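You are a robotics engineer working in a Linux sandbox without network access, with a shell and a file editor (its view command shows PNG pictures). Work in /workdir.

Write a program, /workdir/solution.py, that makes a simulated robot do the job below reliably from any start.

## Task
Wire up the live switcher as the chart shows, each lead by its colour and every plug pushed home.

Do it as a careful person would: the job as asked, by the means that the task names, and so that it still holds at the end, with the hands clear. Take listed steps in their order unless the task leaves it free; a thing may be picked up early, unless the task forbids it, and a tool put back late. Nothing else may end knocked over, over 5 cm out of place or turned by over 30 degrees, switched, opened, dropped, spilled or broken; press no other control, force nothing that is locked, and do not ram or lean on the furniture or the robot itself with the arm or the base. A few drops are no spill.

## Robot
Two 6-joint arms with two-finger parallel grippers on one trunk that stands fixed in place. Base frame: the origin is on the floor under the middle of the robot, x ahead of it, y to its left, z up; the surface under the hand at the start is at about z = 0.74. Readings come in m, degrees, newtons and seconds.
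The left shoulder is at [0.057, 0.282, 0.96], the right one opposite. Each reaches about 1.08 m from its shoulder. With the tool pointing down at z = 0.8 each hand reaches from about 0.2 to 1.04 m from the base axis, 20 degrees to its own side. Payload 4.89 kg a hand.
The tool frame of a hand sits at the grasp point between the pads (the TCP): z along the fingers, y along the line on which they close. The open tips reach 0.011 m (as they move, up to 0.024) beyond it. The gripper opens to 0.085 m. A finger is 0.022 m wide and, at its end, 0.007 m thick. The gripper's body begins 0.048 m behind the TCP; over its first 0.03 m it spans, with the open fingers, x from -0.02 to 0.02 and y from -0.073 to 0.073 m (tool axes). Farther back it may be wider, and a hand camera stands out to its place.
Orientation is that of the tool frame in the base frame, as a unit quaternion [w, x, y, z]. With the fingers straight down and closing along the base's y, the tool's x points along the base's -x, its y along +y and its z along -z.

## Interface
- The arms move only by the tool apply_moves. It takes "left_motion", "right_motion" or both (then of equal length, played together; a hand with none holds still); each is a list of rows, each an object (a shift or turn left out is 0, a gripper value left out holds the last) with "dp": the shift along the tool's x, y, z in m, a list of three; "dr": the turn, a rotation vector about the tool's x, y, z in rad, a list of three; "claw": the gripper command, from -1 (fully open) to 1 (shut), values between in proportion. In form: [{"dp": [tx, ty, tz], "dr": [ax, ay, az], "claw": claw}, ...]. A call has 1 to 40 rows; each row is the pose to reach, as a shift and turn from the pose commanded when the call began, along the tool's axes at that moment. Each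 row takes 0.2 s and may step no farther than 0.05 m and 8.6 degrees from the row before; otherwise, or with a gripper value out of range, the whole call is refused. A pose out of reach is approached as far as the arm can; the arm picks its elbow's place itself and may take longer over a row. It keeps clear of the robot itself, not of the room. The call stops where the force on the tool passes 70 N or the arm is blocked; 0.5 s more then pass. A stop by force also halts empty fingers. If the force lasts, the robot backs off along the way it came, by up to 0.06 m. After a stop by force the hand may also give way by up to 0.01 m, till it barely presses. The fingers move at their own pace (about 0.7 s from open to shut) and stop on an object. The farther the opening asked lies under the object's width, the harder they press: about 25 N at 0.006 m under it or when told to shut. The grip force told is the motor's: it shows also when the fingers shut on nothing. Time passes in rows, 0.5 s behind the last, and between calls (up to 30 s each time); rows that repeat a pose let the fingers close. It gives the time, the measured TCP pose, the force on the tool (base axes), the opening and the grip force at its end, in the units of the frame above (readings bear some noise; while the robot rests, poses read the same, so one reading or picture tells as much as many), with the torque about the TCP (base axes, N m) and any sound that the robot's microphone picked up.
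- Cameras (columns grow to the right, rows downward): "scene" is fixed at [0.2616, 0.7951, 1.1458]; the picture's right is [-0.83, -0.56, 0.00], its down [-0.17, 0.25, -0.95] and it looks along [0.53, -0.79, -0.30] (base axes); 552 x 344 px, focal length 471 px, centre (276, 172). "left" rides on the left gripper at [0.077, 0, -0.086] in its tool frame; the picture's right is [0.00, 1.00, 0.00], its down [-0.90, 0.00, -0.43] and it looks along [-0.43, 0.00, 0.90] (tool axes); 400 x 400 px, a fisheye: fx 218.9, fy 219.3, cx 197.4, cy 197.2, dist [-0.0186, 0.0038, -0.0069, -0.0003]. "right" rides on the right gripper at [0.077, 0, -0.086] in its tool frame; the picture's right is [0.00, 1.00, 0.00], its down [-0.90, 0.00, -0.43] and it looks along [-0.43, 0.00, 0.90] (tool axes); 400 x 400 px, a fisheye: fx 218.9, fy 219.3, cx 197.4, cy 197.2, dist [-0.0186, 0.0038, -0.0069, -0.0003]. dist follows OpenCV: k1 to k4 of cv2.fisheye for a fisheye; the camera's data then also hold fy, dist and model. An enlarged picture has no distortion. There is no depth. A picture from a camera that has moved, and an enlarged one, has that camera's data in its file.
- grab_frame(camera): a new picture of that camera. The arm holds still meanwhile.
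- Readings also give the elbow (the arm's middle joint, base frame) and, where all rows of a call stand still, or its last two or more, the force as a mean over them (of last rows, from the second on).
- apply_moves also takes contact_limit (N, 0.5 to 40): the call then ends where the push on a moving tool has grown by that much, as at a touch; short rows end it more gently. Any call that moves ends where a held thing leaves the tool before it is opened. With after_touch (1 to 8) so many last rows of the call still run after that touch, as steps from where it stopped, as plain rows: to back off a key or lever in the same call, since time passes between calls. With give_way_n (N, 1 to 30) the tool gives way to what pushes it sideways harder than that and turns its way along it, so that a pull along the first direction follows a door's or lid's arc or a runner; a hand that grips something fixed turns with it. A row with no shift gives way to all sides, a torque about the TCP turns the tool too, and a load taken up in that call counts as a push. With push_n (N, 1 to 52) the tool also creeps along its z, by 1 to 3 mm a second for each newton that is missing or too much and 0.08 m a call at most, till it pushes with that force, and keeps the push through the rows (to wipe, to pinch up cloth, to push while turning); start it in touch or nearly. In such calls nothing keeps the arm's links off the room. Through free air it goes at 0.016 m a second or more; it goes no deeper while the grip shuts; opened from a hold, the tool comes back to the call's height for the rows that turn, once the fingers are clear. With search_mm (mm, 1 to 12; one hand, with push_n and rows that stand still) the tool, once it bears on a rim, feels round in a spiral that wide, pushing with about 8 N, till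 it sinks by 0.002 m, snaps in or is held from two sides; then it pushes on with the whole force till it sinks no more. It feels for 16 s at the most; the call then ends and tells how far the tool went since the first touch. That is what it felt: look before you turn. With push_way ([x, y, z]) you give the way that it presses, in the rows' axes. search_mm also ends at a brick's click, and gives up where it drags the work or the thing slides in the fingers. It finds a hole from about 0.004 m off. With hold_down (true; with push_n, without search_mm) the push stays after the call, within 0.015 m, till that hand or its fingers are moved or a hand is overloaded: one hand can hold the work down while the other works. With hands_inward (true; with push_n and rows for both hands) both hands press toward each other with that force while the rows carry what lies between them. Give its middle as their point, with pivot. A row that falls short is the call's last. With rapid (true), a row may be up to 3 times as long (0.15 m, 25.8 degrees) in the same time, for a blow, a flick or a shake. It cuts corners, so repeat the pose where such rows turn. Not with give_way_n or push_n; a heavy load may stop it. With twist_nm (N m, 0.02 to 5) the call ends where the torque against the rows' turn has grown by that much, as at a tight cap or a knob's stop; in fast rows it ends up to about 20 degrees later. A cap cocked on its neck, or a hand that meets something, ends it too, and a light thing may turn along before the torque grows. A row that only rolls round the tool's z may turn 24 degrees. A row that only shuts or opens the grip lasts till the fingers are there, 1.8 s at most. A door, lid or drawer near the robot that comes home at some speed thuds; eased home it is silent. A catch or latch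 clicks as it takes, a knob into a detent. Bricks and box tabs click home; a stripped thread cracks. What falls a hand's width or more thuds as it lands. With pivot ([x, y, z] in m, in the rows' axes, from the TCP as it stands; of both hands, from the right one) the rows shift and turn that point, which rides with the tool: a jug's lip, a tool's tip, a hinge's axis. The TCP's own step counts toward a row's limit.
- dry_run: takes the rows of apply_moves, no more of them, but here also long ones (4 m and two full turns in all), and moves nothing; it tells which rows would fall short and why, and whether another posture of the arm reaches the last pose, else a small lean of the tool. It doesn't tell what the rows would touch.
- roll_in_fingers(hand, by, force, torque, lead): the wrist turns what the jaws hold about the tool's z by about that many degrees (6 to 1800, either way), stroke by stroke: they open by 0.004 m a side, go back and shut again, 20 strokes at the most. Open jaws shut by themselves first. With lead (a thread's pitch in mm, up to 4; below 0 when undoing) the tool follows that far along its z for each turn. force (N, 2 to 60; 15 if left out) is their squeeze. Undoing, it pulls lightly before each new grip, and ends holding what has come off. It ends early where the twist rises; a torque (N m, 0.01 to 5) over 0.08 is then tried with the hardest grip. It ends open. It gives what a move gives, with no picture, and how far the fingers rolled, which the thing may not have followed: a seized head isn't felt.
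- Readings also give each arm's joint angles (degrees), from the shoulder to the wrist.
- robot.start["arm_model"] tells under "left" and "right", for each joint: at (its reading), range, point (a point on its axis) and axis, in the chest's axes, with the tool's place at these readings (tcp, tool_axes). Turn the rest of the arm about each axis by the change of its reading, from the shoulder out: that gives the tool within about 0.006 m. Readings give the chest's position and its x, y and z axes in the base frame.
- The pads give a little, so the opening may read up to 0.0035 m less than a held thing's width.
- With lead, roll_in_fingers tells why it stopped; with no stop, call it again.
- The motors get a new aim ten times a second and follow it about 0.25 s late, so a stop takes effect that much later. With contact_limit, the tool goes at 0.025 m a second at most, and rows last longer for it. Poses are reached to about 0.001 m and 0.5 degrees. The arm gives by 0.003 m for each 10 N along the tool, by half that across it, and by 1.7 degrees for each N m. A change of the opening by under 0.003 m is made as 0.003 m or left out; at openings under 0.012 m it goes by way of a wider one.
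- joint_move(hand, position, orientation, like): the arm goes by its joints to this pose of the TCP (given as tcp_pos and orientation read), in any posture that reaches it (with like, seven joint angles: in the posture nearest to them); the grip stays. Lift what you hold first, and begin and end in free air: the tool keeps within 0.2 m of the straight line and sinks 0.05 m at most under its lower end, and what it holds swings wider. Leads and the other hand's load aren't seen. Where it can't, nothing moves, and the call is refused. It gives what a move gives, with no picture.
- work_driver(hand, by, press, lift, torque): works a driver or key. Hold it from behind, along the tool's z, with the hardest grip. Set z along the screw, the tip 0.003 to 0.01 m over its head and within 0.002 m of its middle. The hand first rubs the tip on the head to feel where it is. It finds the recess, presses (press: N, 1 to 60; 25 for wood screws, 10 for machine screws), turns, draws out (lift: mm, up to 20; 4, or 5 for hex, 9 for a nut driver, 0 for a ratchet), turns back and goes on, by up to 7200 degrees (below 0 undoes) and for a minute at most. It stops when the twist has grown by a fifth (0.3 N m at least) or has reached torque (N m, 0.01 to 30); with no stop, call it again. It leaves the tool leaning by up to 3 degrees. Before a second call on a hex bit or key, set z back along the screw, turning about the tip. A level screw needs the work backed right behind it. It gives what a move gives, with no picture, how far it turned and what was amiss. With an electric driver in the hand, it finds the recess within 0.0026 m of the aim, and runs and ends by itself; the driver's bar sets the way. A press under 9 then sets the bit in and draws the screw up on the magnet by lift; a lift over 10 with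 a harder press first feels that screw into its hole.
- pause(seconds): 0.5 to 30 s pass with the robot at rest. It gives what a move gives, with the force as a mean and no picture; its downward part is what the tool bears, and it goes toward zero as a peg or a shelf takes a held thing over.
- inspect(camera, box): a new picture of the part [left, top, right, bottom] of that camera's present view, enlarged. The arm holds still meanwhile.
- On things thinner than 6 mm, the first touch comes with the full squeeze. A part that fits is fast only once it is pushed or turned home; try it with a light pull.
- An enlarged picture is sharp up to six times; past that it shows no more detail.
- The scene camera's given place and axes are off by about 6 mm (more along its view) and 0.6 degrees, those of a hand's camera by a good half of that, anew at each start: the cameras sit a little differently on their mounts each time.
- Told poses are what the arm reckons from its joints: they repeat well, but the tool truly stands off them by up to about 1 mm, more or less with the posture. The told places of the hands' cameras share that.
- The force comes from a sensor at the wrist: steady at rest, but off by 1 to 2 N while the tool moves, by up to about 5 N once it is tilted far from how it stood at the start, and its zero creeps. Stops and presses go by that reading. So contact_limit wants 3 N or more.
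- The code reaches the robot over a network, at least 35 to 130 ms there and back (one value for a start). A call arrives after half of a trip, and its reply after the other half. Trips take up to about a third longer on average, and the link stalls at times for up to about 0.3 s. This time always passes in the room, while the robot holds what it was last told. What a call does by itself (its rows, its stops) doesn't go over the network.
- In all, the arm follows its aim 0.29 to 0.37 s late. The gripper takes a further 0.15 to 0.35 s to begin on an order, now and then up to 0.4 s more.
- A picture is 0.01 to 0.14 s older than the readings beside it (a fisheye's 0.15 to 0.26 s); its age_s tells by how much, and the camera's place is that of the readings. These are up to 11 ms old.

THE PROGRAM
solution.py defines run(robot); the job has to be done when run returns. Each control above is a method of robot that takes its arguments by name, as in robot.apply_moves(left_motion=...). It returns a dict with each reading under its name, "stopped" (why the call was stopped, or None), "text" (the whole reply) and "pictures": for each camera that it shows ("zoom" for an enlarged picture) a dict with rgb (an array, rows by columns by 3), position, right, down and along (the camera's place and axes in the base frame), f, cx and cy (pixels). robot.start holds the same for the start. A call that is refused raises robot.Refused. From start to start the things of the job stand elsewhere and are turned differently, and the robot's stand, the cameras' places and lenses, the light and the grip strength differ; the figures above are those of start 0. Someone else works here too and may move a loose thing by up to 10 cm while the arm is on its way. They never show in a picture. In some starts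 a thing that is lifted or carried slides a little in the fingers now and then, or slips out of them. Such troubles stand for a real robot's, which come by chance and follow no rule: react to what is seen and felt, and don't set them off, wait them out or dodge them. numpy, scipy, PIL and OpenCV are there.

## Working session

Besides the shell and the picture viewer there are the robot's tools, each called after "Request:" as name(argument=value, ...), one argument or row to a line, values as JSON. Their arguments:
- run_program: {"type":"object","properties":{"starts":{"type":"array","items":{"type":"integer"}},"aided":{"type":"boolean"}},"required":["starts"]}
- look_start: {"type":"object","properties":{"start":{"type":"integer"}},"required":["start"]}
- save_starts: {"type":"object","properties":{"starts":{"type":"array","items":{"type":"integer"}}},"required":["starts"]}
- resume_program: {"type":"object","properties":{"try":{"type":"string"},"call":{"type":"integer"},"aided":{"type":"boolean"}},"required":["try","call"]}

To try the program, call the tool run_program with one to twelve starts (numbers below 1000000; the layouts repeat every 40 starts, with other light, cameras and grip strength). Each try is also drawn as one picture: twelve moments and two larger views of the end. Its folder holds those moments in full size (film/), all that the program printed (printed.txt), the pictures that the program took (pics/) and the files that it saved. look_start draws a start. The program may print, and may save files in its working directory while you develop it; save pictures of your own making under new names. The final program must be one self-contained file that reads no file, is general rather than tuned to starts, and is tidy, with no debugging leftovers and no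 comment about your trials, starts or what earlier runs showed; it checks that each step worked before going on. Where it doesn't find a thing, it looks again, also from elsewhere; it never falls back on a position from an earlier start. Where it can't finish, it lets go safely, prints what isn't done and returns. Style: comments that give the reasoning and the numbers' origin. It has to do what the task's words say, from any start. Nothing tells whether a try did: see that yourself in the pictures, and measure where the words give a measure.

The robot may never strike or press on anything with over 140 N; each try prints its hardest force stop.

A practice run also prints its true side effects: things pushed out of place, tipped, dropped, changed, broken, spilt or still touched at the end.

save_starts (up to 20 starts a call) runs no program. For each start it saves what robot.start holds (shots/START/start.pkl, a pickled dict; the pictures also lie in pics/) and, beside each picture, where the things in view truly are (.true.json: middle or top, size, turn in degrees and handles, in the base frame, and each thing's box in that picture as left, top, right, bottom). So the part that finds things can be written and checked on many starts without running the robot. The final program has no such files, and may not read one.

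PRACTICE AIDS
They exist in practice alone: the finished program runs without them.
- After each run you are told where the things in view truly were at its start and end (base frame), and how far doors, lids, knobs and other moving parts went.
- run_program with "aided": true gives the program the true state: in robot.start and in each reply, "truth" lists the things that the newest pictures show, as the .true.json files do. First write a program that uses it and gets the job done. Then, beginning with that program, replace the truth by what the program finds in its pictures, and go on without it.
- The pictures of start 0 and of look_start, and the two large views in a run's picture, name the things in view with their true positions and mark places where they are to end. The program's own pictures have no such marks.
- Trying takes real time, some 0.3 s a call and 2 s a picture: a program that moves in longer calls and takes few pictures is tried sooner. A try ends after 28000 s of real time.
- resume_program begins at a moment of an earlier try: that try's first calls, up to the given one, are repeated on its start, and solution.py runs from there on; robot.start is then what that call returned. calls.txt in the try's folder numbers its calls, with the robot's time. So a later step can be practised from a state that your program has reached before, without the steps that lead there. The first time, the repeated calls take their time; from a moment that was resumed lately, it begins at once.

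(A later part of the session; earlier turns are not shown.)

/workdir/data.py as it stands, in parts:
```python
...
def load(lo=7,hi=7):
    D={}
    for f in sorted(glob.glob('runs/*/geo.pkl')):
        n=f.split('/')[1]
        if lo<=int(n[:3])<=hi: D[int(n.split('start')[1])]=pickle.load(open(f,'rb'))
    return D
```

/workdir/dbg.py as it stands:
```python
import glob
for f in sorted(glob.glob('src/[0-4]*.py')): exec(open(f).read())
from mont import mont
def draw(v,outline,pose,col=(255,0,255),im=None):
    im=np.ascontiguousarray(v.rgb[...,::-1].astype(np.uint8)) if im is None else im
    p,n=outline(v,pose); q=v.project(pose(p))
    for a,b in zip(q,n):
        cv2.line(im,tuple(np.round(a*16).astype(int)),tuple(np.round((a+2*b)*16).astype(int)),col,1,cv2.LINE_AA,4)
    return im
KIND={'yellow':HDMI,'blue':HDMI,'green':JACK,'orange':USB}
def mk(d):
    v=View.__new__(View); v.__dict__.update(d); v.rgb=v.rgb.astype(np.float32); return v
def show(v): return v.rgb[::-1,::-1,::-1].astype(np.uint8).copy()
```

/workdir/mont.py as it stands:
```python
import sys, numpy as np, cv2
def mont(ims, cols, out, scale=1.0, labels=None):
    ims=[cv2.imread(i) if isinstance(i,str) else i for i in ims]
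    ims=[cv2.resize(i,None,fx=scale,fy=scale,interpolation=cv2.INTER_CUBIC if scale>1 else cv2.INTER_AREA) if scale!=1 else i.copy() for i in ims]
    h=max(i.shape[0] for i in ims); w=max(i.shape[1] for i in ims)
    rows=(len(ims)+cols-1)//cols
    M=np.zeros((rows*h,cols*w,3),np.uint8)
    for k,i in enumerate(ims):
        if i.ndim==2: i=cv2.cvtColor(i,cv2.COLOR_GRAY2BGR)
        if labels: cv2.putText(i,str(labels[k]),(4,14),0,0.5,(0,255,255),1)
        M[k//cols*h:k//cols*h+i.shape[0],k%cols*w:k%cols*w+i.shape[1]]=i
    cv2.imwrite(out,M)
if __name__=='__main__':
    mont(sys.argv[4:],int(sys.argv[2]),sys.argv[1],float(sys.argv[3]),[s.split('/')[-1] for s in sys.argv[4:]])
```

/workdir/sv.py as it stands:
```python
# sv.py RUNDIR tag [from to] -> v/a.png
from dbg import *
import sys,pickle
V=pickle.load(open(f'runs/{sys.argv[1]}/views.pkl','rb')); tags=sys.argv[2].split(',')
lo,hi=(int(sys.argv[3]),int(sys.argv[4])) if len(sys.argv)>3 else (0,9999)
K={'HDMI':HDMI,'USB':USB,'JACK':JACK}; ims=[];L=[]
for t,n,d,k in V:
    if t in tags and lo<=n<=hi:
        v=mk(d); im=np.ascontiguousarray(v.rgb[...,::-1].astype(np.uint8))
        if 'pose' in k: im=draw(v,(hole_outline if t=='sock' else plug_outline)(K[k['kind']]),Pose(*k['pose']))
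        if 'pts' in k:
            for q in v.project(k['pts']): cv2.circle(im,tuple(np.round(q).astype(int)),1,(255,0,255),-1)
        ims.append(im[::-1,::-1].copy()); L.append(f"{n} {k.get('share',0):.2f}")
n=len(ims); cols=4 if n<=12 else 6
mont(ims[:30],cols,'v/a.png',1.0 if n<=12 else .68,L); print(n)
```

```bash
cd /workdir && python3 - <<'E'
import cv2,glob
from mont import mont
ims=[];L=[]
for r,ns in (('016_start21',(30,44,55,64)),('016_start25',(33,49,67,80))):
    for n in ns:
        ims.append(cv2.imread(f'runs/{r}/pics/{n:03d}_zoom.png')[::-1,::-1]);L.append(f'{r[4:]} {n}')
mont(ims,4,'v/a.png',1.0,L)
E
ls shots | tr '\n' ' '; python3 -c "
import json,glob
d=json.load(open(glob.glob('shots/21/pics/*scene.true.json')[0])) if glob.glob('shots/21/pics/*scene.true.json') else None
print(d if d is None else [ (t['name'],t.get('centre')) for t in (d if isinstance(d,list) else d['things'])])"
```

```text
0 1 10 11 12 13 14 15 16 17 18 19 2 20 21 22 23 24 25 26 27 28 29 3 4 5 6 7 8 9 [('yellow lead', [0.611, 0.119, 0.743]), ('yellow plug', [0.705, 0.316, 0.746]), ('yellow plug', [0.713, -0.074, 0.746]), ('green lead', [0.663, 0.137, 0.743]), ('green plug', [0.74, 0.241, 0.747]), ('green plug', [0.738, 0.031, 0.747]), ('blue lead', [0.681, -0.291, 0.744]), ('blue plug', [0.78, -0.083, 0.746]), ('blue plug', [0.762, -0.473, 0.746]), ('orange lead', [0.686, -0.252, 0.744]), ('orange plug', [0.789, -0.185, 0.745]), ('orange plug', [0.704, -0.374, 0.746]), ('monitor', [0.902, -0.425, 0.842]), ('recorder', [0.919, -0.275, 0.775]), ('switcher', [0.919, -0.07, 0.78])]
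```

View /workdir/v/a.png

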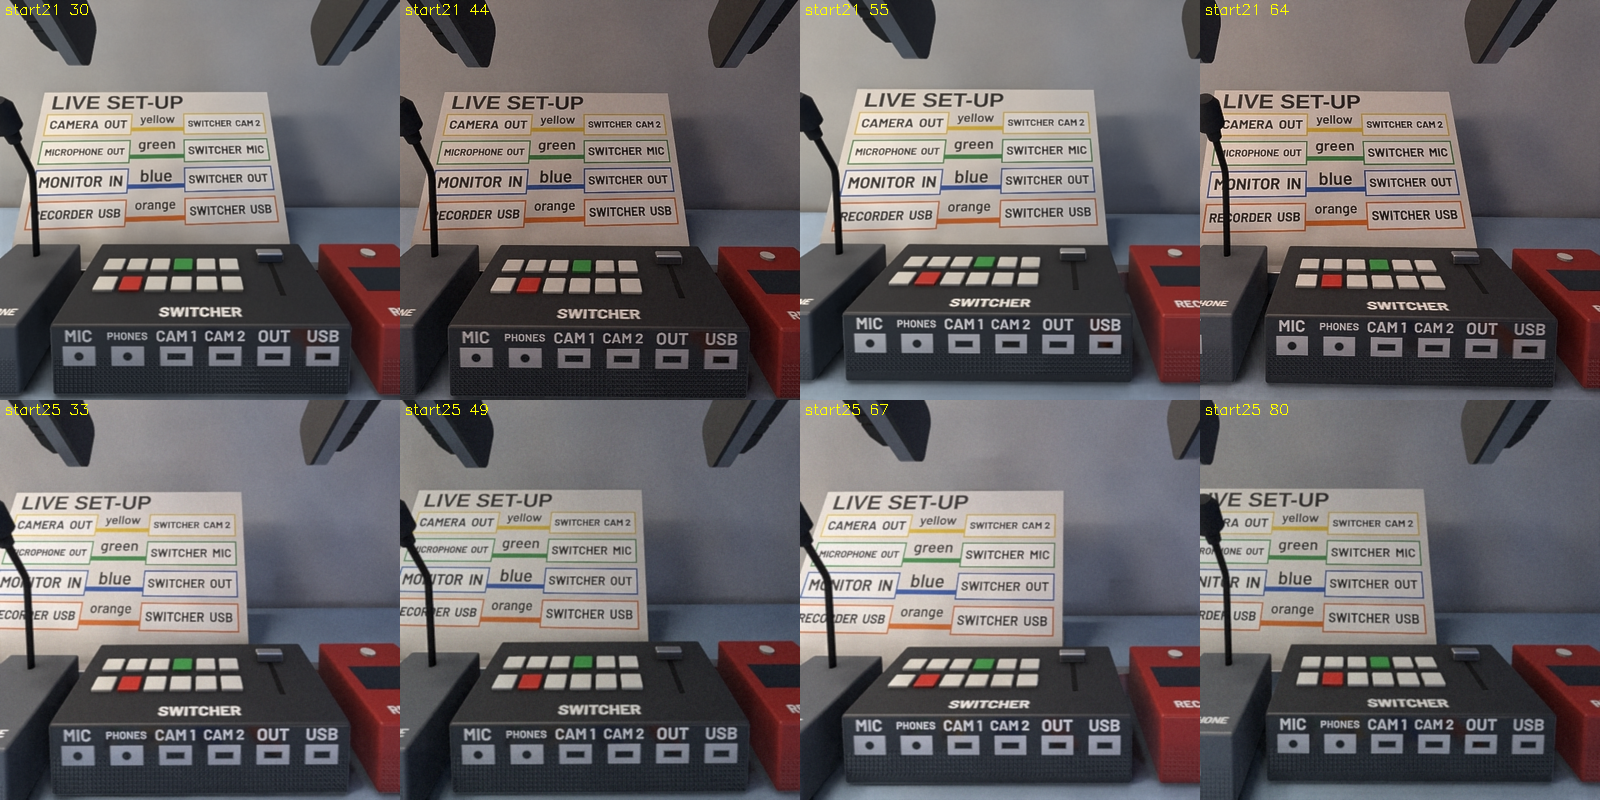

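```bash
cd /workdir && sed -n '/\[12[0-9] /,/\[15[1-9] /p' runs/016_start8/log.txt | cut -c1-200 | tail -12; python3 sv.py 016_start8 sock 40 260
```

```text
[319 t=541]   touch [ 0.9 -0.5 -0.7]
[320 t=543]   call {'push_n': 20} [0.8791, -0.0908, 0.8013] [-20.9, -1.9, 3.5] None ['heard: snap']
[320 t=543]   PLUGGED SWITCHER CAM 2 (0.9015 -0.0909 0.7800) [ 9.7  0.  -0.1] 0.8deg
[324 t=550]   check yellow 0.99 [ 0.6  0.5 -0.5]
[327 t=555]   check yellow 0.94 [-0.6  0.2 -1.6]
[329 t=558]   check orange 0.96 [ 0.4  0.8 -0.2]
[331 t=561]   check orange 0.97 [-0.2  1.  -0. ]
[334 t=569]   check green 0.94 [-0.1 -0.6 -0.4]
[336 t=572]   check green 0.97 [-0.9 -1.2 -0.5]
[339 t=576]   check blue 0.97 [-0.3  0.6  0. ]
[342 t=583]   check blue 0.98 [ 0.2  0.4 -1. ]
[344 t=592] cpu 26
13
```

View /workdir/v/a.png

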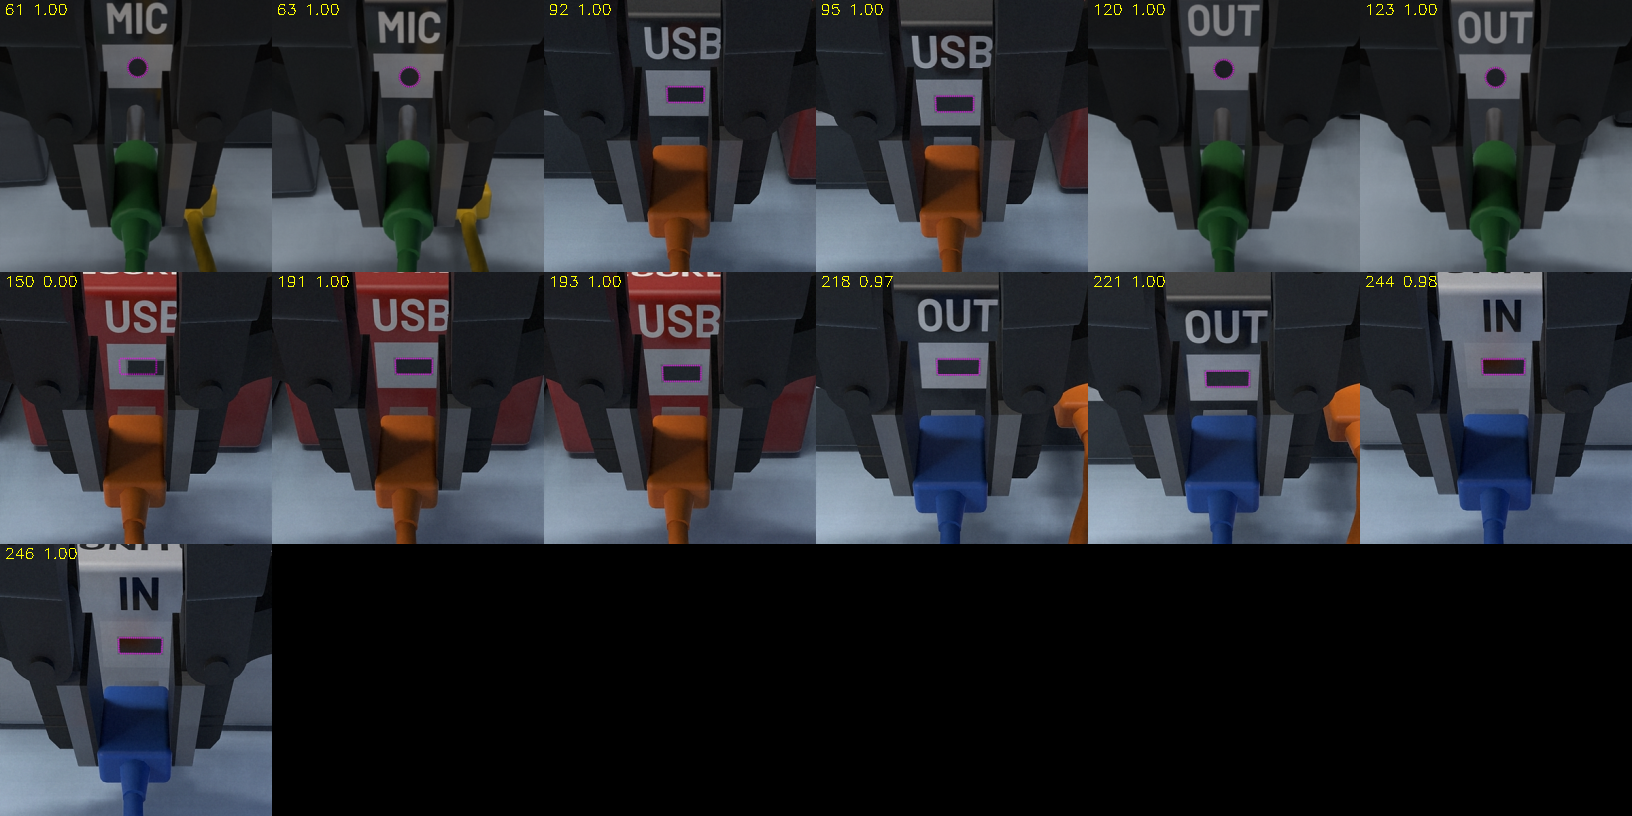

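```bash
cd /workdir && grep -E 'CHOOSE|survey|PULL|TROUBLE|PLUGGED|pinched|sockets' runs/016_start13/log.txt | cut -c1-230 | head -60; python3 sv.py 016_start13 survey 0 420
```

```text
[25 t=23] sockets sw PHONES 0.852 0.044 -0; sw MIC 0.853 0.086 0; sw CAM 1 0.852 0.002 -0; MICROPHONE OUT 0.853 0.182 0; sw CAM 2 0.852 -0.039 -0; sw OUT 0.852 -0.081 -0; CAMERA OUT 0.852 0.316 -0; sw USB 0.853 -0.126 0; RECORDER 
[52 t=42] survey y 0.798 0.417 -0, 0.801 0.027 -1; o 0.780 -0.146 -5, 0.760 -0.356 -6; g 0.823 0.135 59, 0.668 0.250 46; b 0.786 -0.036 -3, 0.769 -0.428 -3
[52 t=42] CHOOSE orange SWITCHER USB (0.7801 -0.1458 0.7448) y-5.1 p0.3 r-0.6
[59 t=60]   pinched right 2.1 above, gap 0.0171 (0.7718 -0.1449 0.7674) y174.7 p15.0 r180.0
[68 t=77]   PLUGGED SWITCHER USB (0.8516 -0.1249 0.7800) [9.4 0.4 0.9] 0.9deg
[82 t=88] survey y 0.798 0.417 -1, 0.801 0.026 -1; o 0.763 -0.352 -25; g 0.823 0.135 59, 0.668 0.250 46; b 0.786 -0.036 -3, 0.769 -0.429 -3
[82 t=88] CHOOSE green MICROPHONE OUT (0.6682 0.2503 0.7463) y45.6 p-0.2 r-0.0
[89 t=106]   pinched left 2.8 above, gap 0.0141 (0.6627 0.2463 0.7681) y-134.3 p15.0 r-179.8
[98 t=130]   PLUGGED MICROPHONE OUT (0.8528 0.1796 0.7800) [30.5 -0.4  0.4] 1.0deg
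[111 t=141] survey y 0.799 0.417 -0, 0.801 0.027 -1; o 0.764 -0.352 -25; g 0.844 0.108 86; b 0.786 -0.036 -3, 0.769 -0.428 -3
[111 t=141] CHOOSE orange RECORDER USB (0.7636 -0.3522 0.7451) y-25.4 p1.1 r0.8
[117 t=157]   pinched right 2.1 above, gap 0.0171 (0.7557 -0.3494 0.7674) y154.4 p15.2 r-179.9
[127 t=178]   PLUGGED RECORDER USB (0.8517 -0.2250 0.7800) [8.7 0.4 1. ] 0.8deg
[138 t=188] survey y 0.798 0.417 -0, 0.801 0.027 -1; g 0.844 0.108 86; b 0.786 -0.036 -3, 0.769 -0.428 -3
[138 t=188] CHOOSE green SWITCHER MIC (0.8442 0.1075 0.7473) y85.5 p0.8 r0.0
[138 t=188] PULL CLEAR
[148 t=211]   pinched left 1.9 above, gap 0.0045 (0.7708 0.0524 0.7672) y139.6 p14.9 r179.6
[170 t=243] survey y 0.798 0.417 -0, 0.797 0.014 -5; g 0.746 0.126 113; b 0.786 -0.035 -3, 0.769 -0.428 -3
[170 t=243] CHOOSE green SWITCHER MIC (0.7464 0.1258 0.7462) y113.4 p0.2 r0.0
[175 t=258] TROUBLE the fingers met something 0.018 m above the desk
[187 t=269] survey y 0.799 0.417 -0, 0.798 0.014 -5; g 0.747 0.126 115; b 0.786 -0.036 -3, 0.769 -0.428 -3
[187 t=269] CHOOSE green SWITCHER MIC (0.7470 0.1264 0.7464) y115.3 p0.6 r0.0
[187 t=269] PULL CLEAR
[196 t=291]   pinched left 1.5 above, gap 0.0036 (0.7277 0.0870 0.7668) y-129.8 p15.0 r-179.8
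[222 t=322] survey y 0.798 0.417 -0, 0.798 0.014 -5; g 0.746 0.111 72; b 0.786 -0.036 -3, 0.769 -0.428 -3
[222 t=322] CHOOSE green SWITCHER MIC (0.7459 0.1109 0.7464) y71.8 p-0.5 r0.0
[229 t=338]   pinched left 1.4 above, gap 0.0141 (0.7413 0.1030 0.7667) y-108.6 p14.9 r-179.8
[230 t=343] TROUBLE the left hand was stopped in row 19 (left hand): the force on the tool changed by as much as was asked; the commanded pose now lies on the row's line, as far along as the tool got
[245 t=358] survey y 0.798 0.417 -0, 0.797 0.014 -5; g 0.759 0.101 24; b 0.786 -0.036 -3, 0.769 -0.428 -3
[245 t=358] CHOOSE green SWITCHER MIC (0.7589 0.1010 0.7461) y23.9 p0.1 r0.0
[245 t=358] PULL CLEAR
[254 t=381]   pinched left 1.7 above, gap 0.0045 (0.7129 0.0850 0.7670) y-160.1 p15.2 r-179.9
[275 t=411] survey y 0.798 0.417 -0, 0.798 0.014 -5; g 0.765 0.097 12; b 0.786 -0.036 -3, 0.769 -0.428 -3
[275 t=411] CHOOSE green SWITCHER MIC (0.7650 0.0965 0.7465) y11.6 p0.4 r0.0
[279 t=423] TROUBLE the fingers met something 0.024 m above the desk
[291 t=433] survey y 0.798 0.417 -0, 0.797 0.014 -6; g 0.759 0.098 -169; b 0.786 -0.036 -3, 0.769 -0.428 -3
[291 t=433] CHOOSE blue SWITCHER OUT (0.7860 -0.0357 0.7452) y-2.7 p-0.0 r2.8
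[298 t=453]   pinched right 1.7 above, gap 0.0201 (0.7779 -0.0371 0.7670) y177.4 p15.2 r179.9
[307 t=471]   PLUGGED SWITCHER OUT (0.8512 -0.0830 0.7800) [7.5 0.4 0.7] 0.8deg
[323 t=490] survey y 0.798 0.417 0, 0.797 0.014 -6; g 0.761 0.099 11; b 0.769 -0.431 6
[323 t=490] CHOOSE green SWITCHER MIC (0.7610 0.0986 0.7464) y11.1 p0.7 r0.0
[327 t=500] TROUBLE the fingers met something 0.026 m above the desk
[345 t=518] survey y 0.798 0.417 -0, 0.797 0.014 -6; g 0.760 0.099 9; b 0.769 -0.430 6
[345 t=518] CHOOSE blue MONITOR IN (0.7692 -0.4303 0.7461) y5.8 p0.3 r-0.0
[352 t=532]   pinched right 1.6 above, gap 0.0201 (0.7609 -0.4310 0.7669) y-173.7 p14.9 r179.9
[361 t=550]   PLUGGED MONITOR IN (0.8331 -0.3706 0.7800) [7.  0.1 1.2] 0.8deg
[375 t=567] survey y 0.798 0.417 -0, 0.797 0.014 -6; g 0.760 0.099 10
[375 t=567] CHOOSE green SWITCHER MIC (0.7601 0.0989 0.7466) y10.2 p-0.6 r0.0
[375 t=567] PULL CLEAR
[384 t=587]   pinched left 1.6 above, gap 0.0039 (0.7019 0.0946 0.7669) y170.3 p15.1 r179.9
[406 t=622] survey y 0.798 0.417 -0, 0.797 0.014 -6; g 0.760 0.094 11
[406 t=622] CHOOSE yellow SWITCHER CAM 2 (0.7973 0.0139 0.7445) y-5.7 p-0.3 r3.9
[413 t=637]   pinched right 1.9 above, gap 0.0201 (0.7895 0.0139 0.7672) y174.3 p14.7 r-179.9
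[422 t=657]   PLUGGED SWITCHER CAM 2 (0.8519 -0.0406 0.7800) [9.1 0.3 0.4] 0.8deg
[432 t=672] survey y 0.790 0.394 27; g 0.765 0.097 36
[432 t=672] CHOOSE yellow CAMERA OUT (0.7897 0.3945 0.7464) y27.4 p-0.2 r-1.1
[439 t=689]   pinched left 0.9 above, gap 0.0201 (0.7817 0.3889 0.7662) y-152.5 p15.2 r-179.7
[447 t=710]   PLUGGED CAMERA OUT (0.8507 0.3151 0.7800) [8.8 0.1 0.4] 0.5deg
[454 t=720] survey g 0.764 0.098 33
[454 t=720] CHOOSE green SWITCHER MIC (0.7643 0.0980 0.7466) y33.2 p0.4 r0.0
37
```

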